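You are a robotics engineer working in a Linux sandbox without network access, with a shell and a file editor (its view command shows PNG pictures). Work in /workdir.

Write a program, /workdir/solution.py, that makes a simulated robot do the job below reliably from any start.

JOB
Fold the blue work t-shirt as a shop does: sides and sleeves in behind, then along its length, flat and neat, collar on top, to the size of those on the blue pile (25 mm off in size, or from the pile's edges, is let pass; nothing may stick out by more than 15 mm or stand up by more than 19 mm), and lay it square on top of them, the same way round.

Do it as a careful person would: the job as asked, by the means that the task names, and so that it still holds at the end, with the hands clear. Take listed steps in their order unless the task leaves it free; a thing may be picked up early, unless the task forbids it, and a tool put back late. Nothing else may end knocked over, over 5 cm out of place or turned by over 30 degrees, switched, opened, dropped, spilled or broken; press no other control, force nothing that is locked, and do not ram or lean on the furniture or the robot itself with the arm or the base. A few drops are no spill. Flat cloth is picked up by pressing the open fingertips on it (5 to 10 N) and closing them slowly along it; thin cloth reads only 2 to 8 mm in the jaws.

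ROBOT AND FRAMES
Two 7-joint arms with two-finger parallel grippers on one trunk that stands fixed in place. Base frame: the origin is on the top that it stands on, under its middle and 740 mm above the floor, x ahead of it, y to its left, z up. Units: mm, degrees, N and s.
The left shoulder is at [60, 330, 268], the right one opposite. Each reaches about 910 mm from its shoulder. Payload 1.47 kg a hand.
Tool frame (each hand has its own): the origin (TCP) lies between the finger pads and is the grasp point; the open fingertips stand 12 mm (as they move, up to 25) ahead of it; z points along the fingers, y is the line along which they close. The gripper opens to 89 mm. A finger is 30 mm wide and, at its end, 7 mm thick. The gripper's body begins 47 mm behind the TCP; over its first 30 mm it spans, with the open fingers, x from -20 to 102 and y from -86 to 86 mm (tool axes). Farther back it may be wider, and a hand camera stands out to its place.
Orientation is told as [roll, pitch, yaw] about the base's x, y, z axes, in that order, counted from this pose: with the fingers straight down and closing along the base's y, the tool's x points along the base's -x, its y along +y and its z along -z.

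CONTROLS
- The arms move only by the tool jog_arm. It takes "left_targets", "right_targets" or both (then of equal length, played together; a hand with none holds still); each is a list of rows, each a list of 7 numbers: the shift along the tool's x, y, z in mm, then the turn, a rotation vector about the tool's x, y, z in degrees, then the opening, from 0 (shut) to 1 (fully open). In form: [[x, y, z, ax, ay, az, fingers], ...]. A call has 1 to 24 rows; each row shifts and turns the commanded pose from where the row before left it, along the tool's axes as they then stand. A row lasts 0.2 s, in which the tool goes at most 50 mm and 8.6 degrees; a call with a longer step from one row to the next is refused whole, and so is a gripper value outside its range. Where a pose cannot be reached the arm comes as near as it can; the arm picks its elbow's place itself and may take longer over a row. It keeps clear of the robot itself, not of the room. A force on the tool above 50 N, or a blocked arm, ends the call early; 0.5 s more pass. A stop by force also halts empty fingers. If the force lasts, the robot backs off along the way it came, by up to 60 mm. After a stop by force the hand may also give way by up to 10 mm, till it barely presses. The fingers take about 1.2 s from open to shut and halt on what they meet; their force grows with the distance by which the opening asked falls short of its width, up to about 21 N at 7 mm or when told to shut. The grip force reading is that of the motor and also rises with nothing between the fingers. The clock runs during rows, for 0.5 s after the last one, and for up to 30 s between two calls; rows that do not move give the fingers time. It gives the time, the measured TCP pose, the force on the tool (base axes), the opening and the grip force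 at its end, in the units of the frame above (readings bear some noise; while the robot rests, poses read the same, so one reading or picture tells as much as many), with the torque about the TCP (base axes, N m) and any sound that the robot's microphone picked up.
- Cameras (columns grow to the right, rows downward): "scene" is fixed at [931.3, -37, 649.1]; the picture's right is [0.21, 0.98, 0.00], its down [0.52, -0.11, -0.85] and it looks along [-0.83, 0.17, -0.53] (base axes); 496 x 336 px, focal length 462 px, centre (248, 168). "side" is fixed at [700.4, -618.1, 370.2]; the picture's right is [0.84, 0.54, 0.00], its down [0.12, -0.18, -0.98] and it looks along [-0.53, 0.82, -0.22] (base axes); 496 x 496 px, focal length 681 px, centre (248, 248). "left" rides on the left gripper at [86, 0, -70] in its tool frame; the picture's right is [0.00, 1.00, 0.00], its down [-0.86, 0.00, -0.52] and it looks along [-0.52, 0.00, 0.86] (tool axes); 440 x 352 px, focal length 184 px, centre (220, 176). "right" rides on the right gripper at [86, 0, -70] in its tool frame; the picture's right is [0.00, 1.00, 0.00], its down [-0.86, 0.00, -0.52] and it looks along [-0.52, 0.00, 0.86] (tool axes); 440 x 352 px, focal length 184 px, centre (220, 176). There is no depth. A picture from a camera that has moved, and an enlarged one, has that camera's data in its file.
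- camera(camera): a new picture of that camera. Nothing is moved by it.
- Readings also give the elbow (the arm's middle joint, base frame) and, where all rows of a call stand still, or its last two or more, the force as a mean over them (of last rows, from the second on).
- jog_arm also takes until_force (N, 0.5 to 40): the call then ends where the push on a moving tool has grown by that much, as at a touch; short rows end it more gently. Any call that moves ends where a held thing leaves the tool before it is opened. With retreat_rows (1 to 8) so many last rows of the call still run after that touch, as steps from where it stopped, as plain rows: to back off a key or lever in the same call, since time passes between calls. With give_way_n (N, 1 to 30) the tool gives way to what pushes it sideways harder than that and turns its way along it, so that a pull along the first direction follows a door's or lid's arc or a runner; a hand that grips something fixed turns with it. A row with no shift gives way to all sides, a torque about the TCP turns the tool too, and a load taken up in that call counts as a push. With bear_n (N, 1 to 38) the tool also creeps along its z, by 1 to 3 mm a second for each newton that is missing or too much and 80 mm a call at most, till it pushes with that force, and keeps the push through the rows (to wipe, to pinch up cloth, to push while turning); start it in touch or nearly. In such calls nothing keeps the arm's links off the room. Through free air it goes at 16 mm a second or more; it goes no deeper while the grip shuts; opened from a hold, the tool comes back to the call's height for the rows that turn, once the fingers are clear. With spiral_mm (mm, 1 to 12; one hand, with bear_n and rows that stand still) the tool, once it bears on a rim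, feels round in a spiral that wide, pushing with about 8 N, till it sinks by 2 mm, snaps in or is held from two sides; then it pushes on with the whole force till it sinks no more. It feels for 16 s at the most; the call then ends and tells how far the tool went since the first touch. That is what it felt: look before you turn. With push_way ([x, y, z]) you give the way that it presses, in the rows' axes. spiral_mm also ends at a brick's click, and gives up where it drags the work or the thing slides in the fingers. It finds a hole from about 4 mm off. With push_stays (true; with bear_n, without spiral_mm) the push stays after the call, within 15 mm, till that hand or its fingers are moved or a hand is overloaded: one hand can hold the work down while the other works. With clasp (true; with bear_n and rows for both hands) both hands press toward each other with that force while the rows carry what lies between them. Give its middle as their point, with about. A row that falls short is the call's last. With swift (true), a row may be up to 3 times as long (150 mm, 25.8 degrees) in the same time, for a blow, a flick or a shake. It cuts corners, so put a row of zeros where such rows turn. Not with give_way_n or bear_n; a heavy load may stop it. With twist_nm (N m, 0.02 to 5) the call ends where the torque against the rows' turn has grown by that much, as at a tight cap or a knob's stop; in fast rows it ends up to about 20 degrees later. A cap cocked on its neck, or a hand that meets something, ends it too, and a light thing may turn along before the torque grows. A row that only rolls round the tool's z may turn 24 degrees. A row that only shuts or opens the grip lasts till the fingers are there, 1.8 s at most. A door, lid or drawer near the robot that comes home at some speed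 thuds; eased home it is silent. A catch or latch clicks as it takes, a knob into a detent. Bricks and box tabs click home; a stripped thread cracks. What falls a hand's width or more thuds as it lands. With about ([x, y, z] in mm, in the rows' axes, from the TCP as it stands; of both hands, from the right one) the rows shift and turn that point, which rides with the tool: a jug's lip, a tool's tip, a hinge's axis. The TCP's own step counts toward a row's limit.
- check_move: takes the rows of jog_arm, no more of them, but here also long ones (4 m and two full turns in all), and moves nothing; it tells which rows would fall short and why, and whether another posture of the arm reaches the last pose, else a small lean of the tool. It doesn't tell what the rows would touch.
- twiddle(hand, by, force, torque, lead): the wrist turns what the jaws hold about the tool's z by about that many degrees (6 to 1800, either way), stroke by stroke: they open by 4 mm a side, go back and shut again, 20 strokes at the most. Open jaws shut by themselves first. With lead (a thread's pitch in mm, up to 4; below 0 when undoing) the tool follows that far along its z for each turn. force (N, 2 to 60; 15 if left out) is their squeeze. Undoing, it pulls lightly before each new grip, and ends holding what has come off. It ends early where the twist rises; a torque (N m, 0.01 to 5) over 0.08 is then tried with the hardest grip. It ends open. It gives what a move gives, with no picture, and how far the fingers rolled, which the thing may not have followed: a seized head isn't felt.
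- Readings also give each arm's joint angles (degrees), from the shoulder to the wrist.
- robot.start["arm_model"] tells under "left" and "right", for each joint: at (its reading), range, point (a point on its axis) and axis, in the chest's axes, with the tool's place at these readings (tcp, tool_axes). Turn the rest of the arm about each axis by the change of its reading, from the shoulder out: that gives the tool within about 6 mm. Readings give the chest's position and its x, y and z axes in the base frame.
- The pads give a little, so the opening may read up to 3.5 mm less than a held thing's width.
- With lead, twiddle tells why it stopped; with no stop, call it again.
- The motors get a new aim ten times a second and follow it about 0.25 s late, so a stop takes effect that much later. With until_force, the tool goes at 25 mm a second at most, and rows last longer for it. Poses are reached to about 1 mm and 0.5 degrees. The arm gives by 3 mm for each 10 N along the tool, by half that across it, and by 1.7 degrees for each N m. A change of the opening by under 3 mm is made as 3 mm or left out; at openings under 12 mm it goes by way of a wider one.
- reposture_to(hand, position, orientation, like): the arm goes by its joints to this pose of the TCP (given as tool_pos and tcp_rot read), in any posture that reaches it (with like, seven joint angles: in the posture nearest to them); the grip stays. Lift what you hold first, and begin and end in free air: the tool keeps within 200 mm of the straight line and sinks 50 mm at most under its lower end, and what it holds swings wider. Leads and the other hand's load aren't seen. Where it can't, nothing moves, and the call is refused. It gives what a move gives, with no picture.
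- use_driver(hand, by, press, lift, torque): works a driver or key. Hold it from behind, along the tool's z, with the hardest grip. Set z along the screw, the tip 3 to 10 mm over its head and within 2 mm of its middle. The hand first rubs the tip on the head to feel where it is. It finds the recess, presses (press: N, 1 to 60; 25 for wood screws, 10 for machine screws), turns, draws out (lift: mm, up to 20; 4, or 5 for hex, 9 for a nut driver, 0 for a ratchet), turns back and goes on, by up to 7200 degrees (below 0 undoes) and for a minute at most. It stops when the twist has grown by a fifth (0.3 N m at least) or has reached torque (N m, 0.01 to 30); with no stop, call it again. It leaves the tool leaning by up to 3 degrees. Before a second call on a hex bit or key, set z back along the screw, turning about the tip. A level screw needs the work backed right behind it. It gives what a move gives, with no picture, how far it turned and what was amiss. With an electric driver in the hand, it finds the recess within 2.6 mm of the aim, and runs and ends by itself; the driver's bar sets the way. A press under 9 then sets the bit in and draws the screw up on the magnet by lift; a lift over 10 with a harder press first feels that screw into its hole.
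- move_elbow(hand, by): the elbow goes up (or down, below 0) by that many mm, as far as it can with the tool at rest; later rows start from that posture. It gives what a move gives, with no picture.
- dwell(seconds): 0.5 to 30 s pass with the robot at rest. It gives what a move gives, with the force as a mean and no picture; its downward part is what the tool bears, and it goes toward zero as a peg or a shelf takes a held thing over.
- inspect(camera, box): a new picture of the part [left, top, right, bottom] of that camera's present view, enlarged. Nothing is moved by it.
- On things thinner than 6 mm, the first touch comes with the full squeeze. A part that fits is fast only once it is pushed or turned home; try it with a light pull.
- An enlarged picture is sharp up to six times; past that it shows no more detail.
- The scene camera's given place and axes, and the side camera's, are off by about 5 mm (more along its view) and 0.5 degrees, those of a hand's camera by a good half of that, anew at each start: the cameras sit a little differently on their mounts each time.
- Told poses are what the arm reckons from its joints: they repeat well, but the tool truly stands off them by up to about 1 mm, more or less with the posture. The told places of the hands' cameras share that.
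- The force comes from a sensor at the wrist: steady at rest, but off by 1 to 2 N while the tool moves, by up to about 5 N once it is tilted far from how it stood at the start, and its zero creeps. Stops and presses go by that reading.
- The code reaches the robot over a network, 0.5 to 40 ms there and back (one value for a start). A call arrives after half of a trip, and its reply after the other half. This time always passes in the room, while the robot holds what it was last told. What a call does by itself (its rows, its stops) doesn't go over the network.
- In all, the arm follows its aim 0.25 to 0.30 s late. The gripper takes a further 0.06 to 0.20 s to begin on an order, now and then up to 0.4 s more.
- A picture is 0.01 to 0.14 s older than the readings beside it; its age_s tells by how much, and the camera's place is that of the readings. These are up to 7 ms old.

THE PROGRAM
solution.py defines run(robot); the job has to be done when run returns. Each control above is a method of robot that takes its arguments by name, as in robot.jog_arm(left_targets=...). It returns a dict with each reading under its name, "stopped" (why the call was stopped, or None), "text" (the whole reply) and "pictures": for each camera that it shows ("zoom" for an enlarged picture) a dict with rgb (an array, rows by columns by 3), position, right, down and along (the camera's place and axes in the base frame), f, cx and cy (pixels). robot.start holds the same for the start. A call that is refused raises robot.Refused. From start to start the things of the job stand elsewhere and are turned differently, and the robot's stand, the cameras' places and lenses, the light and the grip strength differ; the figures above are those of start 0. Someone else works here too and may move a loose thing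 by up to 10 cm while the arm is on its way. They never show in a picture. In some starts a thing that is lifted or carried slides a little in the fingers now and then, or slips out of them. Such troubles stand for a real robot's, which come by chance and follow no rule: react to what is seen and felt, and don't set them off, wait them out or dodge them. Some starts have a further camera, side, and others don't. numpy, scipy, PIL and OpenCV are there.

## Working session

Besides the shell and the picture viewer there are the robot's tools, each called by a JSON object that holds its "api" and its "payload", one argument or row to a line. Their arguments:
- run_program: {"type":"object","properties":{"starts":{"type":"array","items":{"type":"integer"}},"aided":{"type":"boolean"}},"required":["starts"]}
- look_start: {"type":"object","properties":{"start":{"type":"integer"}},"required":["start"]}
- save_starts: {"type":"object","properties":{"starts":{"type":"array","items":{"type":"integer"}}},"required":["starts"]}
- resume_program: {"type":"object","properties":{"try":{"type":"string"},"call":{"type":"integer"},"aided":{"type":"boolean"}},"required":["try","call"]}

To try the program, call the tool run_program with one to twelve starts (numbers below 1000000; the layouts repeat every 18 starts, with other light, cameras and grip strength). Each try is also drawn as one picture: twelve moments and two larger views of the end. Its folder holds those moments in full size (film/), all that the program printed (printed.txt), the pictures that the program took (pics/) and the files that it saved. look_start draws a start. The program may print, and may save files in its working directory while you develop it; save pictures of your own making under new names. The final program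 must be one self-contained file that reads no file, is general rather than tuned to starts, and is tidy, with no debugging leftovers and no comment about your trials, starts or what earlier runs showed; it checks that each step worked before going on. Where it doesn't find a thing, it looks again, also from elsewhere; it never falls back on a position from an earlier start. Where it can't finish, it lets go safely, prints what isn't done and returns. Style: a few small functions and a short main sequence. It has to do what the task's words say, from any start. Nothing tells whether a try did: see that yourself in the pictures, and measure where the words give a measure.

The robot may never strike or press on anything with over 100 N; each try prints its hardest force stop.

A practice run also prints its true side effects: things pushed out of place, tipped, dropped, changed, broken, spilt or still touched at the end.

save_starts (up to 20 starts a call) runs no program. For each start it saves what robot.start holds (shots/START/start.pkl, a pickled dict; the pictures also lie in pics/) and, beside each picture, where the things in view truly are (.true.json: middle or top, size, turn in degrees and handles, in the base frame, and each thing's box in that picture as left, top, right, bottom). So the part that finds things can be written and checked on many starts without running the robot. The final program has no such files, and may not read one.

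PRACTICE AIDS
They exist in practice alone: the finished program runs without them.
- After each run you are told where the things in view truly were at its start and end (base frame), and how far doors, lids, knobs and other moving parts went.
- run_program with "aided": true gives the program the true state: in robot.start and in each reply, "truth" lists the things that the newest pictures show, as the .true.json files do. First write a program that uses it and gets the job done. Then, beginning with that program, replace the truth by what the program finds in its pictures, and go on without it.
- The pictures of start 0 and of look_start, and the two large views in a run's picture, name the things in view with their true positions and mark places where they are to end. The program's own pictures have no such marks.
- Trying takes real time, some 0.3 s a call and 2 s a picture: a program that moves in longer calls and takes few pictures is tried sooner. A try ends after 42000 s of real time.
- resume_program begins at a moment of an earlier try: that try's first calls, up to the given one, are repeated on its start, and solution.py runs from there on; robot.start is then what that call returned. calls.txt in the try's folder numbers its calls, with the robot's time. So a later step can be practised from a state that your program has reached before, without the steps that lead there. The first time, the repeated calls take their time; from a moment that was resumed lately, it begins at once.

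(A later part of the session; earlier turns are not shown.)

```bash
cd /workdir/dev; cat src/main_faceup.py
```

```text
"""Folds the blue t-shirt as a shop does and lays it on the blue pile.

The shirt is drawn flat over the bench's front edge, face up. Each side is lifted along its fold line and laid
down on its own sleeve. The strip is then lifted across its middle and draped onto the pile, collar on top.
All places are in bench coordinates: u along the bench, v toward the wall, z up from its top.
"""
import cv2
import numpy as np
from scipy import ndimage
from scipy.spatial.transform import Rotation

HANDS = ('left', 'right')
BENCH = Rotation.from_euler('z', 45, degrees=True).as_matrix()   # the bench's axes in the base frame
DOWN = np.diag([-1., 1., -1.])
BASE = {'left': np.array([276., 191.]), 'right': np.array([-191., -276.])}
PLACES = np.dstack(np.meshgrid(np.arange(-200., 1060, 2), np.arange(-354., 260, 2)))   # the top, every 2 mm
CAMERA = np.array([86., 0., -70.])   # a hand's camera in its tool frame
TIP = 25          # how far the shut fingertips stand ahead of the TCP
PILE_TOP = 39
AXIS = 15         # the way that the shirt points while its sides are folded
V = dict(rise=0, tip=6, tension=24, narrower=16, near=58, far=46, extra=12, kink=10, twist=0, tilt=4, longer=-2,
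         bias=4, top=332, step=48, nudge=38, hang=5, last=0, regrip=5, open=0.6, roll=0)


class Trouble(Exception):
    """A step did not work."""


# ---------------------------------------------------------------- geometry

def unit(degrees):
    return np.array([np.cos(np.radians(degrees)), np.sin(np.radians(degrees))])


def heading(way):
    return np.degrees(np.arctan2(way[1], way[0]))


def wrap(degrees):
    return (degrees + 180) % 360 - 180


def facing(yaw, lean=(0, 0)):
    """Tool axes: fingers down with the camera toward yaw, then leant by so many degrees toward u and v."""
    tilt = Rotation.from_rotvec([lean[1], -lean[0], 0], degrees=True)
    return (tilt * Rotation.from_euler('z', yaw + 180, degrees=True)).as_matrix() @ DOWN


def tips_at(place, height, axes, opening=None):
    """The pose that has the fingertips at a place and height."""
    return np.array([*place, height], float) - TIP * axes[:, 2], axes, opening


def overreach(hand, pose):
    """By how much a pose lies beyond the stretched arm."""
    fingers = pose[1][:, 2]
    wrist = pose[0] - 269 * fingers - [*BASE[hand], 268]
    along = wrist @ fingers
    return np.hypot(along, np.linalg.norm(wrist - along * fingers) - 76) - 625


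def back_lean(hand, place, way):
    """The lean against `way` that keeps a wrist off its own shoulder, with the fingertips at a place."""
    for lean in range(4, 26):
        if np.linalg.norm(place + (269 + TIP) * unit(lean)[1] * unit(way) - BASE[hand]) > 220:
            break
    return -lean * unit(way)


# ---------------------------------------------------------------- the arms

class Chain:
    """One arm's kinematics."""

    def __init__(self, start, hand):
        model, chest = start['arm_model'][hand], np.array(start['chest position'])
        self.at = np.array(model['at'])
        self.points = (model['point'] + chest) @ BENCH
        self.axes = np.array(model['axis']) @ BENCH
        self.tcp = (model['tcp'] + chest) @ BENCH
        self.tool = BENCH.T @ np.array(model['tool_axes']).T

    def forward(self, angles):
        """The tool's position and axes, and each joint's point and axis."""
        turn, shift, points, axes = np.eye(3), np.zeros(3), [], []
        for point, axis, angle in zip(self.points, self.axes, np.radians(angles - self.at)):
            points.append(turn @ point + shift)
            axes.append(turn @ axis)
            turn = turn @ cv2.Rodrigues(axis * angle)[0]
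            shift = points[-1] - turn @ point
        return turn @ self.tcp + shift, turn @ self.tool, np.array(points), np.array(axes)

    def solve(self, position, tool, angles):
        """Joint angles for a pose, with the third joint left as given."""
        angles, free = np.array(angles, float), np.arange(7) != 2
        for _ in range(80):
            at, turn, points, axes = self.forward(angles)
            error = np.r_[(position - at) / 250, cv2.Rodrigues(tool @ turn.T)[0].ravel()]
            jacobian = np.vstack([np.cross(axes, at - points).T / 250, axes.T]) * free
            change = np.degrees(jacobian.T @ np.linalg.solve(jacobian @ jacobian.T + 0.002 * np.eye(6), error))
            angles += change / max(1, np.abs(change).max() / 15)
            if np.abs(change).max() < 0.05:
                break
        return angles


class Arms:
    """The robot's controls in bench coordinates. A pose is (position, axes, opening); None keeps a part."""

    def __init__(self, robot):
        self.robot = robot
        self.state = robot.start
        self.opening = {hand: 1. for hand in HANDS}
        self.chain = {hand: Chain(robot.start, hand) for hand in HANDS}

    def call(self, control, **arguments):
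        reply = getattr(self.robot, control)(**arguments)
        if 'left_tool_pos' in reply:
            self.state = reply
        return reply

    def pose(self, hand):
        turn = Rotation.from_euler('xyz', self.state[hand + '_tcp_rot'], degrees=True).as_matrix()
        return BENCH.T @ self.state[hand + '_tool_pos'], BENCH.T @ turn @ DOWN, self.opening[hand]

    def tips(self, hand):
        position, axes, _ = self.pose(hand)
        return position + TIP * axes[:, 2]

    def holds(self, hand, thickness=1.5):
        return self.opening[hand] == 0 and self.state[hand + '_gripper_width'] > thickness

    def rows(self, rows, **options):
        """Plays rows for one hand or both."""
        for first in range(0, len(next(iter(rows.values()))), 24):
            part = {hand: np.array(r[first:first + 24], float).tolist() for hand, r in rows.items()}
            reply = self.call('jog_arm', **{hand + '_targets': r for hand, r in part.items()}, **options)
            self.opening.update({hand: r[-1][6] for hand, r in part.items()})
            if reply['stopped']:
                raise Trouble(reply['stopped'])

    def move(self, step=48, **ways):
        """Takes the hands through their lists of poses together, in straight lines."""
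        now = {hand: self.pose(hand) for hand in ways}
        rows = {hand: [] for hand in ways}
        for goals in zip(*ways.values()):
            legs, count = {}, 1
            for hand, goal in zip(ways, goals):
                goal = [old if new is None else new for old, new in zip(now[hand], goal)]
                turn = Rotation.from_matrix(now[hand][1].T @ goal[1]).as_rotvec(degrees=True)
                legs[hand] = now[hand], goal[0] - now[hand][0], turn, goal[2]
                count = max(count, np.linalg.norm(legs[hand][1]) / step, np.linalg.norm(turn) / 8.4)
                now[hand] = goal
            count = int(np.ceil(count))
            for hand, ((_, axes, opening), shift, turn, final) in legs.items():
                for k in range(count):
                    axes_k = axes @ Rotation.from_rotvec(turn * k / count, degrees=True).as_matrix()
                    rows[hand].append([*(axes_k.T @ shift / count), *(turn / count),
                                       np.interp(k + 1, [0, count], [opening, final])])
        self.rows(rows)

    def set_fingers(self, hands, opening):
        self.rows({hand: [[0, 0, 0, 0, 0, 0, opening]] for hand in hands})

    def reposture(self, hand, pose, swivel=0):
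        """Goes to a pose by the joints, ending with the elbow up and the wrist unwound."""
        position, axes = pose[:2]
        bearing = heading(position[:2] - BASE[hand])
        side = -1 if hand == 'left' else 1
        roll = wrap(bearing - heading(axes[:, 1]) - 90)
        guess = [side * (bearing + 45) - swivel, 0, swivel, 110, 0, 60, side * roll]
        try:
            reply = self.call('reposture_to', hand=hand, position=(BENCH @ position).tolist(),
                              orientation=Rotation.from_matrix(BENCH @ axes @ DOWN).as_euler('xyz', degrees=True).tolist(),
                              like=self.chain[hand].solve(position, axes, guess).tolist())
        except self.robot.Refused:
            return self.move(**{hand: [(position, axes, None)]})
        if reply['stopped']:
            raise Trouble(reply['stopped'])

    def top_view(self, hand, level):
        """The colour that a hand's camera sees at each of PLACES, for what lies at that level; black out of view."""
        picture = self.call('camera', camera=hand)['pictures'][hand]
        rays = np.dstack([PLACES, np.full(PLACES.shape[:2], level)]) @ BENCH.T - picture['position']
        scale = picture['f'] / np.maximum(rays @ picture['along'], 1)
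        column = picture['cx'] - 0.5 + scale * (rays @ picture['right'])
        row = picture['cy'] - 0.5 + scale * (rays @ picture['down'])
        above_fingers = picture['rgb'][:int(picture['cy']) + 32].astype(np.float32) + 1
        return cv2.remap(above_fingers, column.astype(np.float32), row.astype(np.float32), cv2.INTER_LINEAR)

    def look(self, hand, place, height, level):
        """A top view from right above a place."""
        yaw = {'left': -75, 'right': 100}[hand]
        axes = facing(yaw, 31 * unit(yaw))
        self.reposture(hand, (np.array([*place, height]) - axes @ CAMERA, axes))
        return self.top_view(hand, level)


# ---------------------------------------------------------------- seeing

def is_blue(colours):
    red, blue = colours[..., 0], colours[..., 2]
    return blue - red > 0.16 * (blue + red + 40)


def largest(mask):
    """The largest patch of a mask, with its holes filled."""
    labels, _ = ndimage.label(ndimage.binary_opening(mask, iterations=2))
    return ndimage.binary_fill_holes(labels == 1 + np.argmax(np.bincount(labels.ravel(), minlength=2)[1:]))


class Shape:
    """A patch seen from above, measured from an origin: along `way`, toward its collar, and across, to the left."""

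    def __init__(self, mask, origin=None, way=0):
        self.mask, self.points, self.origin, self.way = mask, PLACES[mask], origin, way

    def at(self, along, across):
        return self.origin + along * unit(self.way) + across * unit(self.way + 90)

    def local(self, places):
        return (places - self.origin) @ unit(self.way), (places - self.origin) @ unit(self.way + 90)

    @staticmethod
    def outermost(sign, values, others, lanes):
        found = [(sign * values[np.abs(others - lane) < 3]).max(initial=-np.inf) for lane in np.ravel(lanes)]
        if not np.isfinite(found).all():
            raise Trouble('the cloth does not have the outline that it should')
        return sign * np.reshape(found, np.shape(lanes))

    def end(self, sign, across):
        """How far along it the collar end (1) or the other end (-1) lies."""
        return self.outermost(sign, *self.local(self.points), across)

    def side(self, sign, along):
        """How far across it the left (1) or the right (-1) edge lies."""
        return self.outermost(sign, *self.local(self.points)[::-1], along)

    def align(self, signs, first, last):
        """Turns `way` to run with a stretch of one edge or both."""
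        along = np.linspace(first, last, 25)
        edges = [np.column_stack([along, self.side(sign, along)]).astype(np.float32) for sign in signs]
        self.way += np.mean([heading(cv2.fitLine(edge, cv2.DIST_HUBER, 2, 0.01, 0.001)[:2, 0]) for edge in edges])


class Pile(Shape):
    """The pile, measured from its middle. Once its size is known, the far side and the folded end place it."""

    def __init__(self, colours, known):
        super().__init__(largest(is_blue(colours) & (PLACES[..., 0] > 440)), way=90)
        if len(self.points) < 15000:
            raise Trouble('the pile is not in view')
        self.origin = self.points[self.points[:, 0] > self.points[:, 0].max() - 260].mean(0)
        for _ in range(2):
            self.align([-1], -100, 80)
        far_way = self.way
        if known:
            self.way += known.flare
        else:
            self.align([-1, 1], -120, 80)
        self.flare = self.way - far_way
        lanes = np.linspace(-120, 80, 21)
        far = np.median(self.side(-1, lanes))
        fold = np.median(self.end(-1, far + np.arange(40, 200, 10)))
        collar = self.end(1, far + np.arange(20, 200, 4))
        self.width = known.width if known else np.median(self.side(1, lanes)) - far
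        self.length = known.length if known else collar.max() - fold
        self.origin = self.at(fold + self.length / 2, far + self.width / 2)
        self.budget = known.budget if known else V['nudge']
        if not (240 < self.width < 310 and 310 < self.length < 390 and abs(collar.max() - fold - self.length) < 20):
            raise Trouble('the pile is not in view')
        if collar[0] > collar.max() - 8:
            raise Trouble("the pile's collars do not face the wall")

    def covers(self, places, margin):
        along, across = self.local(places)
        return (np.abs(along) < self.length / 2 + 30) & (across < self.width / 2 + margin) & (across > -self.width)


def find_print(colours, mask):
    """The middle of the lettering on the chest and the way across it, if all of it shows."""
    letters = ndimage.binary_erosion(mask, iterations=6) & ~is_blue(colours)
    points = PLACES[largest(ndimage.binary_dilation(letters, iterations=6)) & letters]
    if len(points) > 40:
        across = heading(np.linalg.eigh(np.cov(points.T))[1][:, 1]) % 180
        first, last = np.percentile(points @ unit(across), [1, 99])
        if 120 < last - first < 200:
            return points.mean(0) + ((first + last) / 2 - points.mean(0) @ unit(across)) * unit(across), across - 90
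    return None, 0


def find_pile(arms, known=None):
    for place in ((770, 60), (720, 0), (810, 110)):
        try:
            return Pile(arms.look('left', place, 500, PILE_TOP - 4), known)
        except Trouble as trouble:
            reason = trouble
    raise reason


def find_shirt(arms, pile):
    """The shirt on the bench; where its chest lies open, measured from the lettering there."""
    for shift in ((0, 0), (50, 25), (-30, -25)):
        collar_end = arms.look('left', np.add((560, 80), shift), 440, 6)
        hem_end = arms.look('right', np.add((200, -295), shift), 440, 6)
        colours = np.where(PLACES[..., :1] > 310, collar_end, hem_end)
        mask = largest(is_blue(colours) & ~pile.covers(PLACES, 8))
        if mask.sum() > 15000:
            shirt = Shape(mask, *find_print(colours, mask))
            if shirt.origin is not None:
                shirt.align([1], -380, -160)
                shirt.align([1], -420, -160)
            return shirt
    raise Trouble('the shirt is not in view')


def heap_corners(heap):
    """Where to pinch the sleeve, farthest from the heap's point, and the hem corner beside it; and the heap's way."""
    hull = cv2.convexHull(heap.points.astype(np.float32))[:, 0]
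    chords = np.linalg.norm(hull[:, None] - hull, axis=2)
    ends = hull[list(np.unravel_index(chords.argmax(), chords.shape))]
    sleeve, point = sorted(ends, key=lambda end: np.linalg.norm(end - heap.points.mean(0)))
    way = heading(point - sleeve)
    beside = heap.points[(heap.points - sleeve) @ unit(way - 90) > 70]
    if not (480 < chords.max() < 620 and abs(way) < 50 and len(beside)):
        raise Trouble('no sleeve and hem corner lie free')
    hem = beside[np.argmax(beside @ unit(way - 135))]

    def inside(corner, radius):
        return heap.points[np.linalg.norm(heap.points - corner, axis=1) < radius].mean(0)
    return inside(sleeve, 60) + V['tip'] * unit(way + 90), inside(hem, 42) + 3 * unit(way + 90), way


# ---------------------------------------------------------------- handling cloth

def approach(arms, spots, shirt, pile, swivels):
    """Brings the hands over their spots, given as (place, axes), and makes sure that the shirt still lies as seen."""
    for hand, (place, axes) in spots.items():
        arms.reposture(hand, tips_at(place, 120, axes), swivels[hand])
    for hand, (place, _) in spots.items():
        colours = arms.top_view(hand, 6)
        near = (np.linalg.norm(PLACES - place, axis=-1) < 90) & (colours.min(-1) >= 1) & ~pile.covers(PLACES, 20)
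        if np.mean(is_blue(colours)[near] != shirt.mask[near]) > 0.2:
            raise Trouble('the shirt has been moved')


def pinch(arms, spots, opening=0.4, force=7, thickness=1.5):
    """Presses the open fingertips on the cloth and closes them along it."""
    arms.move(step=30, **{hand: [tips_at(place, 60, axes, opening), tips_at(place, 7, axes)]
                          for hand, (place, axes) in spots.items()})
    closing = [[0, 0, 0, 0, 0, 0, now] for now in np.linspace(opening, 0, round(opening * 10))]
    arms.rows({hand: closing for hand in spots}, bear_n=force)
    return all(arms.holds(hand, thickness) for hand in spots)


def carry(arms, stations, step=48):
    """Takes the cloth through stations, each a pose for either hand."""
    arms.move(step, **{hand: [station[hand] for station in stations] for hand in HANDS})
    if not all(arms.holds(hand) for hand in HANDS):
        raise Trouble('the cloth slipped out of the fingers')


def release(arms, away=(0, 0)):
    """Opens the fingers a little and draws them off the cloth."""
    arms.set_fingers(HANDS, 0.3)
    drawn = {hand: arms.pose(hand)[0] - 35 * arms.pose(hand)[1][:, 2] for hand in HANDS}
    arms.move(**{hand: [(drawn[hand], None, None), (drawn[hand] + [*away, 60], None, None)] for hand in HANDS})


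def abreast(right, way, span, height, left_axes, right_axes, rise=0):
    """A station with the right fingertips at a place and the left ones a span from there."""
    return {'left': tips_at(right + span * unit(way), height + rise, left_axes),
            'right': tips_at(right, height, right_axes)}


# ---------------------------------------------------------------- spreading it and folding the sides

def setback(pile):
    """The shift along the shirt that keeps its collar clear of the pile."""
    _, gaps = pile.local(np.array([[625, -240], [575, 50]]))
    return -np.clip(pile.width / 2 + 5 - gaps.min(), 15, 60) * unit(AXIS - 3)


def spread(arms, heap, pile):
    """Hangs the shirt by a sleeve and a hem corner beyond the bench's edge and draws it in flat."""
    sleeve, hem, way = heap_corners(heap)
    crowded = np.clip(230 - np.linalg.norm(sleeve - BASE['right']), 0, 90) / 4
    spot = {'left': (sleeve, facing(way - 21, -crowded * unit(way - 21)))}
    arms.reposture('right', tips_at((80, -480), 275, facing(0)))
    approach(arms, spot, heap, pile, {'left': 20})
    if not pinch(arms, spot):
        raise Trouble('the sleeve was not caught')
    arms.move(left=[tips_at(sleeve + 20, 100, facing(way - 36, -crowded * unit(way - 21))),
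                    tips_at((max(sleeve[0], 0) + 200, min(sleeve[1] + 40, -110)), 200, facing(-75, (0, 10)))])
    arms.move(right=[tips_at(hem + (-40, -60), 140, facing(way + 44), 0.4)])
    if not any(pinch(arms, {'right': (hem + deeper * unit(way + 20), facing(way + 44))}) for deeper in (0, 10, 20)):
        raise Trouble('the hem corner was not caught')

    back, span, rise = setback(pile), 535, V['rise']
    lean = back / 5

    def station(right, way, span, height, left_yaw, right_yaw, out=0, rise=0):
        inward = back_lean('right', right + back, 0)
        return abreast(right + back, way, span, height, facing(left_yaw, (0, -out)),
                       facing(right_yaw, inward - (0, out)), rise)
    carry(arms, [{'left': tips_at((400, -240), 355, facing(-77, (0, -15))),
                  'right': tips_at((80, -320), 275, facing(15, (0, -15)))},
                 station((40, -445), 0, span - 110, 430, -70, -20, 35)])
    arms.reposture('left', station((40, -445), 0, span, 430, -66, -20, 35)['left'], 30)
    carry(arms, [station((25, -400), 3, span, 175, -62, -25, 15), station((0, -280), 11, span, 65, -52, 0, 0, rise),
                 station((-30, -170), 16, span, 35, -35, 10, 0, rise),
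                 abreast((-72, -64) + back, 18, span - 10, 12, facing(-15, (-14, 0) + lean), facing(0, (-5, 0) + lean))])
    release(arms, (20, -10))


def fold_side(arms, shirt, pile, sign, lines, end=None):
    """Lifts a side along its fold line, so that it hangs down, and lays the line down with the side beneath.

    `lines` tells how far across the fold line lies at the hem and at the shoulder; it ends up where it was, or
    with its hem end at `end`.
    """
    hem = shirt.at(shirt.end(-1, lines[0] - 15 * sign) + 20, lines[0])
    shoulder = shirt.at(shirt.end(1, lines[1]) - 20, lines[1])
    span, start_way = np.linalg.norm(shoulder - hem), heading(shoulder - hem)
    end, way = (hem, start_way) if end is None else (end, AXIS)
    ahead, inward, taut = unit(way), unit(way - 90 * sign), span + V['tension']
    spots = {'right': (hem, facing(start_way, back_lean('right', hem, start_way))), 'left': (shoulder, facing(start_way))}
    approach(arms, spots, shirt, pile, {'left': 25, 'right': 0})
    if not pinch(arms, spots):
        raise Trouble('the side was not caught')

    def station(right, way, span, height, lean=0):
        left_lean = lean * inward + back_lean('left', right + span * ahead - 5 * lean * inward, way)
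        right_lean = (sign < 0) * lean * inward + back_lean('right', right, way)
        return abreast(right, way, span, height, facing(way, left_lean), facing(way - (sign > 0) * lean / 3, right_lean))
    carry(arms, [station(hem + 10 * ahead + 40 * inward, start_way, (span + taut) / 2, 60),
                 station(end + 15 * ahead + 228 * inward, way, taut, 245),
                 station(end + 11 * ahead + 145 * inward, way, taut, 147, 8),
                 station(end + 6 * ahead + 42 * inward, way, taut, 25, 20), station(end, way, span + V['last'], 6, 20)])
    release(arms)


def fold_wall_side(arms, shirt, pile):
    half = (pile.width - V['narrower']) / 2
    fold_side(arms, shirt, pile, 1, (half - 4, half - 4), np.array([-78, -64]) + setback(pile))


def fold_front_side(arms, shirt, pile):
    shirt.align([1], -420, 0)
    edge = np.median(shirt.side(1, np.linspace(-400, 0, 21)))
    line = edge - (pile.width - V['narrower'])
    fold_side(arms, shirt, pile, -1, (line + 2, line))


# ---------------------------------------------------------------- folding it along its length, onto the pile

def astride(right, height, way, span, leans, tilt=0, kink=0, roll=0):
    """A station with the fold line running from the right fingertips, tilted up; the hands lean along it."""
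    line = Rotation.from_euler('ZYX', [way, -tilt, roll], degrees=True).as_matrix()
    left = np.array([*right, height]) + span * line[:, 0]
    swung = Rotation.from_euler('z', kink, degrees=True).as_matrix()
    return {'left': tips_at(left[:2], left[2], line @ facing(0, (leans[0], 0))),
            'right': tips_at(right, height, swung @ line @ facing(0, (leans[1], 0)))}


def drape(pile, span, tilt):
    """Stations that unroll the hanging shirt from the pile's collar end to its folded end.

    The tilt keeps the right hand, which is at the end of its reach, farther back than the left.
    """
    end = pile.at(26 - pile.length / 2, (pile.width - V['narrower']) / 2 - V['near'] + V['bias'])
    stations = []
    for height, share, slope, twist in ((V['top'] - span / 2 * unit(tilt)[1], 1, 90, 1), (240, 0.9, 85, 0.7),
                                        (160, 0.7, 80, 0.5), (70, 0.4, 75, 0.5), (0, 0, 90, 0.4)):
        (cos, sin), oblique, back = unit(slope), unit(tilt * share)[1], unit(pile.way + tilt * share)
        line = unit(pile.way - 90) + oblique * (1 - cos) * back
        right = end + height * (1 - cos) * back
        kink = twist * np.clip(heading(right - BASE['right']) - heading(line), -V['kink'], V['kink'])
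        stations.append(astride(right, PILE_TOP + 17 + height * sin, heading(line), span,
                                (15 + twist * V['twist'], 58 + twist * V['extra']), np.degrees(np.arcsin(oblique * sin)), kink,
                                V['roll'] * max(0, 1 - height / 140)))
    return stations


def shortfall(pile, tilt):
    """By how much the right hand falls short at the beginning and at the end of the drape."""
    stations = drape(pile, 150, tilt)
    return overreach('right', stations[0]['right']), overreach('right', stations[-1]['right'])


def nudge_pile(arms, shirt, pile):
    """Pushes the pile a little toward the right arm."""
    first, last = shortfall(pile, V['tilt'])
    along = np.clip(1.2 * (first - last), -110, 110)
    travel = min(pile.budget, max(first, last) + 5) * (1 + (along / 200) ** 2)
    pile.budget = 0
    start, end = pile.at(along, -pile.width / 2 - 50), pile.at(along, -pile.width / 2 - 28 + travel)
    way = pile.way - 90
    leans = [facing(way, lean * unit(heading(start - BASE['left']))) for lean in range(0, 40, 2)]
    axes = next((axes for axes in leans if overreach('left', tips_at(start, 8, axes)) < -5), leans[-1])
    arms.reposture('left', tips_at(start, 130, axes))
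    arms.move(step=30, left=[tips_at(start, 8, axes, 0.15)])
    arms.move(step=10, left=[tips_at(end, 8, axes)])
    arms.move(left=[tips_at(end + 20 * unit(way), 20, axes), tips_at(end + 20 * unit(way), 140, axes)])


def lay_on_pile(arms, shirt, pile):
    """Lifts the strip across its middle, so that both halves hang down, and drapes it onto the pile."""
    shirt.align([-1, 1], -420, 0)
    fold = shirt.end(1, np.arange(-100, 100, 4)).max() - pile.length - V['longer']
    lanes = fold + np.linspace(-30, 30, 7)
    wall, front = np.median(shirt.side(1, lanes)), np.median(shirt.side(-1, lanes))
    span = pile.width - V['narrower'] - V['near'] - V['far']
    across = (wall + front + span + V['far'] - V['near']) / 2
    right, way = shirt.at(fold, across), shirt.way - 90
    spots = {'right': (right, facing(way, 12 * unit(way))), 'left': (right + span * unit(way), facing(way, -20 * unit(way)))}
    arms.reposture('left', tips_at((540, -200), 200, facing(way)), 10)
    approach(arms, spots, shirt, pile, {'left': 25, 'right': 22})
    if not any(pinch(arms, spots, opening, 8, 5.5) for opening in (V['open'], V['open'] + 0.1)):
        print('not all layers were caught')

    right = right + (right @ unit(way + 180) + 220) * unit(way)
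    way += 2
    carry(arms, [astride(right, 9, way, span + 2, (-20, 12))])
    leans = 15, 58
    right = right + 4 * unit(way)
    for hand, lean in (('right', leans[1]), ('left', leans[0])):
        arms.set_fingers([hand], 0.26)
        arms.move(**{hand: [astride(right, V['regrip'] + 15 * unit(lean)[1], way, span - 2, leans)[hand]]})
        arms.set_fingers([hand], 0)

    span += V['hang'] - 2
    tilt = next((tilt for tilt in range(20) if shortfall(pile, tilt)[0] < 0), 20)
    first, *rest = drape(pile, span, tilt)
    carry(arms, [astride(right + (20, 0), 130, way + 8, span, leans), astride(right + (70, 0), 270, way + 28, span, leans),
                 astride((400, -130), 400, -10, span, leans)])
    carry(arms, [astride((520, -20), 405, 0, span, leans), first])
    carry(arms, rest, V['step'])
    arms.set_fingers(HANDS, 0.3)
    back, aside = unit(pile.way + 180), unit(pile.way + 90)
    arms.move(**{hand: [(arms.pose(hand)[0] + [*(25 * back + 6 * aside), 12], None, None),
                        (arms.pose(hand)[0] + [*(35 * back + 30 * aside), 90], None, None)] for hand in HANDS})
    arms.move(right=[tips_at((400, -300), 220, facing(0, (40, 0)))])


# ---------------------------------------------------------------- the job

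def next_step(shirt, pile):
    """What is to be done next, going by how the shirt lies."""
    if shirt.origin is None:
        return spread
    lanes = np.linspace(-200, 60, 14)
    if np.median(shirt.side(1, lanes)) > 200:
        return fold_wall_side
    if np.median(shirt.side(-1, lanes)) < -180:
        return fold_front_side
    if pile.budget and max(shortfall(pile, V['tilt'])) > 0:
        return nudge_pile
    return lay_on_pile


def check_result(arms, pile):
    colours = arms.look('left', pile.at(160, 0), 500, PILE_TOP + 12)
    mask = largest(is_blue(colours) & pile.covers(PLACES, 120))
    along, across = pile.local(PLACES[mask])
    over = [along.max() - pile.length / 2, -along.min() - pile.length / 2, across.max() - pile.width / 2, -across.min() - pile.width / 2]
    print('over', np.round(over), find_print(colours, mask))


def let_go(arms):
    holding = [hand for hand in HANDS if arms.holds(hand)]
    if holding:
        arms.move(**{hand: [tips_at(np.clip(arms.tips(hand)[:2], (-100, -200), (900, 100)), 60, arms.pose(hand)[1])] for hand in holding})
    release(arms)


def run(robot):
    arms, pile, troubles = Arms(robot), None, 0
    for _ in range(9):
        try:
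            pile = find_pile(arms, pile)
            shirt = find_shirt(arms, pile)
            step = next_step(shirt, pile)
            step(arms, shirt, pile)
            if step is lay_on_pile:
                return check_result(arms, pile)
        except Trouble as trouble:
            print(trouble)
            troubles += 1
            let_go(arms)
            if troubles > 1:
                break
    print('Not done')
```

```bash
cd /workdir/dev; sed -n 255,659p src/main.py
```

```text
        self.way += np.mean([heading(cv2.fitLine(edge, cv2.DIST_HUBER, 2, 0.01, 0.001)[:2, 0]) for edge in edges])

    def corner(self, bearing, radius):
        """The middle of the cloth round its outermost point in a direction, counted from `way`."""
        tip = self.points[np.argmax(self.points @ unit(self.way + bearing))]
        return self.points[np.linalg.norm(self.points - tip, axis=1) < radius].mean(0)

    def centre_on_collar(self):
        """Puts the origin midway between the collar's two tips."""
        along, across = self.local(self.points)
        halves = [(sign * across > 30) & (sign * across < 130) for sign in (1, -1)]
        if not all(half.any() for half in halves):
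            raise Trouble('the collar is not in view')
        self.origin = np.mean([self.points[half][along[half] > along[half].max() - 4].mean(0) for half in halves], 0)


class Pile(Shape):
    """The pile, measured from its middle. Once its size is known, the far side and the folded end place it."""

    def __init__(self, colours, known):
        super().__init__(largest(is_blue(colours) & (PLACES[..., 0] > 415)), way=90)
        if len(self.points) < 15000:
            raise Trouble('the pile is not in view')
        self.origin = self.points[self.points[:, 0] > self.points[:, 0].max() - 260].mean(0)
        for _ in range(2):
            self.align([-1], -100, 80)
        far_way = self.way
        if known:
            self.way += known.flare
        else:
            self.align([-1, 1], -120, 80)
        self.flare = self.way - far_way
        lanes = np.linspace(-120, 80, 21)
        far = np.median(self.side(-1, lanes))
        fold = np.median(self.end(-1, far + np.arange(40, 200, 10)))
        collar = self.end(1, far + np.arange(20, 200, 4))
        self.width = known.width if known else np.median(self.side(1, lanes)) - far
        self.length = known.length if known else collar.max() - fold
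        self.origin = self.at(fold + self.length / 2, far + self.width / 2)
        if not (240 < self.width < 310 and 310 < self.length < 390 and abs(collar.max() - fold - self.length) < 20):
            raise Trouble('the pile is not in view')
        if collar[0] > collar.max() - 8:
            raise Trouble("the pile's collars do not face the wall")

    def covers(self, places, margin):
        along, across = self.local(places)
        return (np.abs(along) < self.length / 2 + 30) & (across < self.width / 2 + margin) & (across > -self.width)


def find_print(colours, mask):
    """The middle of the lettering on the chest and the way across it, if all of it shows."""
    letters = ndimage.binary_erosion(mask, iterations=6) & ~is_blue(colours)
    points = PLACES[largest(ndimage.binary_dilation(letters, iterations=6)) & letters]
    if len(points) > 40:
        across = heading(np.linalg.eigh(np.cov(points.T))[1][:, 1]) % 180
        first, last = np.percentile(points @ unit(across), [1, 99])
        if 120 < last - first < 200:
            return points.mean(0) + ((first + last) / 2 - points.mean(0) @ unit(across)) * unit(across), across - 90
    return None, 0


def find_pile(arms, known=None):
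    for place in ((770, 60), (720, 0), (810, 110)):
        try:
            return Pile(arms.look('left', place, 500, PILE_TOP - 4), known)
        except Trouble as trouble:
            reason = trouble
    raise reason


def find_shirt(arms, pile, level=6):
    """The shirt on the bench, measured from the lettering on its chest, if that shows."""
    for shift in ((0, 0), (50, 25), (-30, -25)):
        collar_end = arms.look('left', np.add((560, 80), shift), 440, level)
        hem_end = arms.look('right', np.add((200, -295), shift), 440, level)
        colours = np.where(PLACES[..., :1] > 310, collar_end, hem_end)
        mask = largest(is_blue(colours) & ~pile.covers(PLACES, 8))
        if mask.sum() > 15000:
            return Shape(mask, *find_print(colours, mask))
    raise Trouble('the shirt is not in view')


def heap_corners(heap):
    """Where to pinch the sleeve, farthest from the heap's point, and the hem corner beside it; and the heap's way."""
    hull = cv2.convexHull(heap.points.astype(np.float32))[:, 0]
    chords = np.linalg.norm(hull[:, None] - hull, axis=2)
    ends = hull[list(np.unravel_index(chords.argmax(), chords.shape))]
    sleeve, point = sorted(ends, key=lambda end: np.linalg.norm(end - heap.points.mean(0)))
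    way = heading(point - sleeve)
    beside = heap.points[(heap.points - sleeve) @ unit(way - 90) > 70]
    if not (480 < chords.max() < 620 and abs(way) < 50 and len(beside)):
        raise Trouble('no sleeve and hem corner lie free')
    hem = beside[np.argmax(beside @ unit(way - 135))]

    def inside(corner, radius):
        return heap.points[np.linalg.norm(heap.points - corner, axis=1) < radius].mean(0)
    return inside(sleeve, 60) + 6 * unit(way + 90), inside(hem, 42) + 3 * unit(way + 90), way


# ---------------------------------------------------------------- handling cloth

def approach(arms, spots, shirt, pile, swivels):
    """Brings the hands over their spots, given as (place, axes), and makes sure that the shirt still lies as seen."""
    for hand, (place, axes) in spots.items():
        arms.reposture(hand, tips_at(place, 120, axes), swivels[hand])
    for hand, (place, _) in spots.items():
        colours = arms.top_view(hand, 6)
        near = (np.linalg.norm(PLACES - place, axis=-1) < 90) & (colours.min(-1) >= 1) & ~pile.covers(PLACES, 20)
        if np.mean(is_blue(colours)[near] != shirt.mask[near]) > 0.2:
            raise Trouble('the shirt has been moved')


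def pinch(arms, spots, opening=0.4, force=7, thickness=1.5, height=7):
    """Presses the open fingertips on the cloth and closes them along it, without stretching it between the hands."""
    arms.move(step=30, **{hand: [tips_at(place, 60, axes, opening), tips_at(place, height, axes)]
                          for hand, (place, axes) in spots.items()})
    middle, count, rows = np.mean([place for place, _ in spots.values()], axis=0), round(opening * 10), {}
    for hand, (place, axes) in spots.items():
        inward = axes[:2, 1] @ (middle - place) / max(np.linalg.norm(middle - place), 1)
        shift = inward * (89 * opening - 2 * thickness) / 2 / (count - 1)
        rows[hand] = [[0, shift * (now < opening), 0, 0, 0, 0, now] for now in np.linspace(opening, 0, count)]
    arms.rows(rows, bear_n=force)
    return all(arms.holds(hand, thickness) for hand in spots)


def span_held(arms):
    return np.linalg.norm(arms.tips('left') - arms.tips('right'))


def carry(arms, stations, step=48):
    """Takes the cloth through stations, each a pose for either hand."""
    arms.move(step, **{hand: [station[hand] for station in stations] for hand in HANDS})
    if not all(arms.holds(hand) for hand in HANDS):
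        raise Trouble('the cloth slipped out of the fingers')


def release(arms, away=(0, 0), opening=0.3):
    """Opens the fingers and draws them off the cloth."""
    arms.set_fingers(HANDS, opening)
    drawn = {hand: arms.pose(hand)[0] - 35 * arms.pose(hand)[1][:, 2] for hand in HANDS}
    arms.move(**{hand: [(drawn[hand], None, None), (drawn[hand] + [*away, 60], None, None)] for hand in HANDS})


def abreast(right, way, span, height, left_axes, right_axes, rise=0):
    """A station with the right fingertips at a place and the left ones a span from there."""
    return {'left': tips_at(right + span * unit(way), height + rise, left_axes),
            'right': tips_at(right, height, right_axes)}


def astride(middle, height, way, span, splay, leans, clear=0):
    """A station with the hands either side of a place, the left one toward `way`. Their cameras face each other,
    but for the splay, and each leans toward its camera; the left one also by `clear` toward `way`."""
    half, left, right = span / 2 * unit(way), way + 180 + splay, way - splay
    return {'left': reaching('left', middle + half, height, left, leans[0] * unit(left) + clear * unit(way)),
            'right': reaching('right', middle - half, height, right, leans[1] * unit(right) + (splay > 60) * 1.3 * clear * unit(way))}


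def spots_of(station):
    return {hand: ((position + TIP * axes[:, 2])[:2], axes) for hand, (position, axes, _) in station.items()}


# ---------------------------------------------------------------- the steps

def push_pile(arms, pile, shift):
    """Slides the pile sideways, with the open fingers against one of its sides."""
    travel, way = np.linalg.norm(shift), heading(shift)
    start = pile.origin - (pile.width / 2 + 45) * unit(way)
    if abs(way) < 90:
        axes, lead = facing(way + 180, 15 * unit(way)), 30
    else:
        leans = [facing(way + 180, lean * unit(way + 180)) for lean in range(0, 40, 2)]
        axes, lead = next((axes for axes in leans if overreach('left', tips_at(start, -4, axes)) < -5), leans[-1]), 25
    end = start + (lead + travel) * unit(way)
    arms.reposture('left', tips_at(start, 120, axes))
    arms.move(step=30, left=[tips_at(start, 100, axes, 1), tips_at(start, -3, axes)])
    arms.move(step=12, left=[tips_at(end, -3, axes)])
    arms.move(left=[tips_at(end - 25 * unit(way), 10, axes), tips_at(end - 25 * unit(way), 130, axes)])


def spread(arms, pile):
    """Hangs the shirt by a sleeve and a hem corner beyond the bench's edge and draws it in flat, face up."""
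    heap = find_shirt(arms, pile)
    sleeve, hem, way = heap_corners(heap)
    crowded = np.clip(230 - np.linalg.norm(sleeve - BASE['right']), 0, 90) / 4
    spot = {'left': (sleeve, facing(way - 21, -crowded * unit(way - 21)))}
    arms.reposture('right', tips_at((80, -480), 275, facing(0)))
    approach(arms, spot, heap, pile, {'left': 20})
    if not pinch(arms, spot):
        raise Trouble('the sleeve was not caught')
    arms.move(left=[tips_at(sleeve + 20, 100, facing(way - 36, -crowded * unit(way - 21))),
                    tips_at((max(sleeve[0], 0) + 200, min(sleeve[1] + 40, -110)), 200, facing(-75, (0, 10)))])
    arms.move(right=[tips_at(hem + (-40, -60), 140, facing(way + 44), 0.4)])
    if not any(pinch(arms, {'right': (hem + deeper * unit(way + 20), facing(way + 44))}) for deeper in (0, 10, 20)):
        raise Trouble('the hem corner was not caught')

    def station(right, way, span, height, left_yaw, right_yaw, out=0):
        right = np.array(right)
        return abreast(right, way, span, height, facing(left_yaw, (0, -out)),
                       facing(right_yaw, back_lean('right', right, 0) - (0, out)))
    carry(arms, [{'left': tips_at((400, -240), 355, facing(-77, (0, -15))),
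                  'right': tips_at((80, -320), 275, facing(15, (0, -15)))},
                 station((25, -448), 0, 425, 430, -70, -20, 35)])
    arms.reposture('left', station((25, -448), 0, 535, 430, -66, -20, 35)['left'], 30)
    carry(arms, [station((10, -403), 3, 535, 175, -62, -25, 15), station((-15, -283), 11, 535, 65, -52, 0),
                 station((-45, -173), 16, 535, 35, -35, 10),
                 abreast(np.array([-87, -67]), 18, 525, 12, facing(-15, (-17, 0)), facing(0, (-8, 0)))])
    release(arms, (20, -10))


def turn_over(arms, pile):
    """Lifts the shirt by one side's fold line and lays it face down, with that side and its sleeve on its back."""
    shirt = find_shirt(arms, pile)
    if shirt.origin is None:
        raise Trouble('the shirt does not lie open')
    for _ in range(2):
        shirt.align([1], -400, -160)
    line = np.median(shirt.side(1, np.linspace(-420, -260, 9))) - SIDE + V['hem_half']
    hem = shirt.at(shirt.end(-1, line - 15) + 20, line)
    shirt.centre_on_collar()
    shoulder = shirt.at(shirt.end(1, V['top_half']) - 20, V['top_half'])
    span, way = np.linalg.norm(shoulder - hem), heading(shoulder - hem)
    spots = {'right': (hem, facing(way, back_lean('right', hem, way))), 'left': (shoulder, facing(way))}
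    approach(arms, spots, shirt, pile, {'left': 25, 'right': 0})
    if not pinch(arms, spots):
        raise Trouble('the side was not caught')

    def station(right, way, height, lean=0, twist=0, rise=0, span=span + V['tension']):
        roll = lean * unit(way + 90)
        return abreast(right, way, span, height, facing(way, roll / 3 + back_lean('left', right + span * unit(way), way)),
                       facing(way + twist, roll + back_lean('right', right + (0, -5 * lean), way)), rise)
    end, inward, drop = np.array([-52, V['front']]), unit(AXIS + 90), SIDE + V['hem_half']
    carry(arms, [station(hem + (5, -20), way, 70, span=span + V['tension'] / 2), station(np.array([-45, -190]), 7, 300),
                 station(np.array([-55, -130]), 8, V['high'], 15, -10),
                 station(end + drop * inward, 13, V['high'] - 30, 32, -20, 30)])
    carry(arms, [station(end + (drop - 5) * inward, AXIS + 1, drop + 10, 32, -10),
                 station(end + (0.55 * drop - V['sag']) * inward, AXIS, 0.55 * drop, 8),
                 station(end + 45 * inward, AXIS, 60, 15), station(end, AXIS, 7, 20, span=span + V['last'])])
    release(arms)
    return end


def fold_other_side(arms, pile, crease):
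    """Draws the shirt well onto the bench by its open side, and lays that side and its sleeve over its back."""
    shirt = find_shirt(arms, pile)
    shirt.origin, shirt.way = crease, AXIS
    low = Shape(shirt.mask & (shirt.local(PLACES)[0] < 200), crease, AXIS)
    hem = low.corner(135, 42)
    sleeve = shirt.corner(62, 42) + V['c_in'] * unit(AXIS - 58)
    spots = {'right': (hem, facing(AXIS - V['c_yaw'], (-10, 12))), 'left': (sleeve, facing(AXIS - 15, back_lean('left', sleeve, -15)))}
    approach(arms, spots, shirt, pile, {'left': 10, 'right': 0})
    if not pinch(arms, spots, V['c_open']):
        raise Trouble('the side was not caught')

    inward = unit(AXIS + 90)
    widths = {'right': 2 * V['hem_half'], 'left': 2 * V['top_half'] - 3}
    stations = [{}, {}, {}, {}]
    for hand, (place, axes) in spots.items():
        along, across = shirt.local(place)
        along += V['c_ten'] * (hand == 'left')
        fold, flap = widths[hand] + V['drag'], across - widths[hand] - V['loop']
        yaw = {'right': V['c_yaw'], 'left': 15}[hand]
        path = [(across, V['c_up'] + 15 * (hand == 'left'), 0), (fold - 10, max(0.9 * flap, 85), 0.4),
                (fold - 0.7 * flap, 0.55 * flap + 5, 0.8), (fold - flap, 14, 1)]
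        for station, (at, height, share) in zip(stations, path):
            place = shirt.at(along, at)
            lean = V['c_roll'] * share * inward + back_lean(hand, place, -15) if hand == 'left' else (-10 - 14 * share, 12)
            station[hand] = tips_at(place, height, facing(AXIS + yaw * (2 * share - 1), lean))
    carry(arms, stations[:1], 30)
    carry(arms, stations[1:], 36)
    release(arms, opening=0.45)


def fold_length(arms, pile):
    """Lifts the strip by its shoulders, which draws the hem toward them, and lays them on the hem."""
    shirt = find_shirt(arms, pile, 10)
    shirt.origin, shirt.way = shirt.points.mean(0), AXIS
    for _ in range(2):
        shirt.align([-1, 1], -280, 240)
    lanes = np.linspace(-280, 240, 21)
    shirt.origin = shirt.at(0, np.median(shirt.side(1, lanes) + shirt.side(-1, lanes)) / 2)
    tip, hem = shirt.end(1, np.arange(-110, 110, 4)).max(), np.median(shirt.end(-1, np.arange(-100, 101, 20)))
    sides = np.array([np.median(shirt.side(sign, tip - np.arange(70, 120, 10))) - sign * V['d_in'] for sign in (1, -1)])
    grip = shirt.end(1, sides).min() - V['d_back']
    span, way = sides[0] - sides[1], shirt.way + 90

    def station(along, height, lean, clear=0):
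        return astride(shirt.at(along, sides.mean()), height, way, span, V['d_splay'], (0, lean), clear)
    lean = V['d_lean']
    spots = spots_of(station(grip, 0, lean))
    approach(arms, spots, shirt, pile, {'left': V['d_swivel'], 'right': 0})
    if not pinch(arms, spots, V['d_open'], 8, 3):
        raise Trouble('the shoulders were not caught')

    span = span_held(arms) + V['d_ten']
    top = shirt.local(np.array([V['d_top'], 0]))[0]
    hem_now = top - V['trail'] * (grip - hem) / 625
    flap = V['length'] - (tip - grip)
    fold = hem_now + tip - hem - V['length'] - V['d_loop']
    carry(arms, [station(grip - 5, 60, lean), station(grip, 0.7 * V['d_up'], lean), station(top, V['d_up'], lean)], 36)
    carry(arms, [station(fold, 0.92 * flap, lean, 12), station(fold - 0.55 * flap, 0.65 * flap, 12, 15),
                 station(fold - flap + V['d_over'], 70, 8, 12), station(fold - flap, 18, 8, 10)], 40)
    release(arms, opening=0.5)


def drape(pile, length, span):
    """Stations that set the hanging shirt's fold on the pile's and lay it down toward the collars."""
    hang = length - V['e_back'] - V['e_pleat']
    fold, end = 9 - length / 2, V['e_drag'] + length / 2 - V['e_back']
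    path = [(fold - 5, hang + 35), (fold, hang), (fold + 0.25 * hang, 0.87 * hang), (fold + 0.62 * hang, 0.58 * hang),
            (end - 8, 62), (end, 17)]
    return [astride(pile.at(along, 0), PILE_TOP + height, pile.way - 90, span, V['e_splay'], (0, V['e_leans'][1]), 5)
            for along, height in path]


def reach_shift(pile):
    """How far the pile has to come toward the right arm."""
    for travel in range(0, 300, 5):
        if np.linalg.norm(pile.at(100, 107 + travel) - BASE['right']) < V['e_reach']:
            break
    return travel * unit(pile.way + 90)


def lay_on_pile(arms, pile):
    """Pinches all layers at the collar end, carries the shirt hanging from there and lays it on the pile."""
    shirt = find_shirt(arms, pile, 16)
    shirt.origin, shirt.way = shirt.points.mean(0), AXIS + 180
    for _ in range(2):
        shirt.align([-1, 1], -130, 100)
    lanes = np.linspace(-130, 100, 21)
    shirt.origin = shirt.at(0, np.median(shirt.side(1, lanes) + shirt.side(-1, lanes)) / 2)
    tip, fold = shirt.end(1, np.arange(-110, 110, 4)).max(), np.median(shirt.end(-1, np.arange(-100, 101, 20)))
    span, way = np.median(shirt.side(1, lanes) - shirt.side(-1, lanes)) - 2 * V['e_in'], shirt.way - 90

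    def station(along, height, clear=0):
        return astride(shirt.at(tip - V['e_back'] + along, 0), height, way, span, V['e_splay'], V['e_leans'], clear)
    spots = spots_of(station(0, 0))
    approach(arms, spots, shirt, pile, {'left': V['e_swivel'], 'right': 0})
    if not pinch(arms, spots, V['e_open'], V['e_force'], 8, 22):
        print('not all layers were caught')

    span = span_held(arms) + V['e_ten']
    stations = drape(pile, tip - fold, span)
    aloft = shirt.at(tip - V['e_back'] - 230, 0)
    over = pile.at(-pile.length / 2, 0)
    turning = [astride(aloft + share * (over - aloft), 335, way + share * (pile.way - 90 - way), span, V['e_splay'],
                       (0, V['e_leans'][1]), 20 - 15 * share) for share in (0, 0.25, 0.5, 0.75)]
    carry(arms, [station(-15, 70, 5), station(-120, 220, 15), *turning, stations[0]], 40)
    carry(arms, stations[1:], 32)
    if V['e_press']:
        arms.rows({hand: [[0, 0, 0, 0, 0, 0, now] for now in np.linspace(0, V['e_open'], 6)] for hand in HANDS}, bear_n=V['e_press'])
    release(arms, opening=V['e_open'])
    arms.move(right=[tips_at((250, -300), 220, facing(0))])


# ---------------------------------------------------------------- the job

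def check_result(arms, pile):
    colours = arms.look('left', pile.at(160, 0), 500, PILE_TOP + 12)
    mask = largest(is_blue(colours) & pile.covers(PLACES, 120))
    along, across = pile.local(PLACES[mask])
    over = [along.max() - pile.length / 2, -along.min() - pile.length / 2, across.max() - pile.width / 2, -across.min() - pile.width / 2]
    print('over', np.round(over), find_print(colours, mask))


def let_go(arms):
    holding = [hand for hand in HANDS if arms.holds(hand)]
    if holding:
        arms.move(**{hand: [tips_at(np.clip(arms.tips(hand)[:2], (-60, -300), (900, -100)), 60, arms.pose(hand)[1])] for hand in holding})
    release(arms)


def attempt(step, arms, *arguments):
    for last in (False, True):
        try:
            return step(arms, *arguments)
        except Trouble as trouble:
            print(trouble)
            let_go(arms)
            if last or 'caught' not in str(trouble):
                raise


def run(robot):
    arms = Arms(robot)
    try:
        pile = find_pile(arms)
        home = pile.origin
        crowding = pile.width / 2 + 5 - pile.local(np.array([[615, -240], [565, 50]]))[1].min()
        if crowding > 5:
            push_pile(arms, pile, (crowding + 5) * unit(pile.way - 90))
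            pile = find_pile(arms, pile)
        attempt(spread, arms, pile)
        crease = attempt(turn_over, arms, pile)
        attempt(fold_other_side, arms, pile, crease)
        attempt(fold_length, arms, pile)
        for _ in range(3):
            pile = find_pile(arms, pile)
            if not reach_shift(pile).any():
                break
            push_pile(arms, pile, reach_shift(pile) + 10 * unit(pile.way + 90))
        lay_on_pile(arms, pile)
        check_result(arms, pile)
        push_pile(arms, pile, home - pile.origin)
    except Trouble as trouble:
        print('Not done:', trouble)
```

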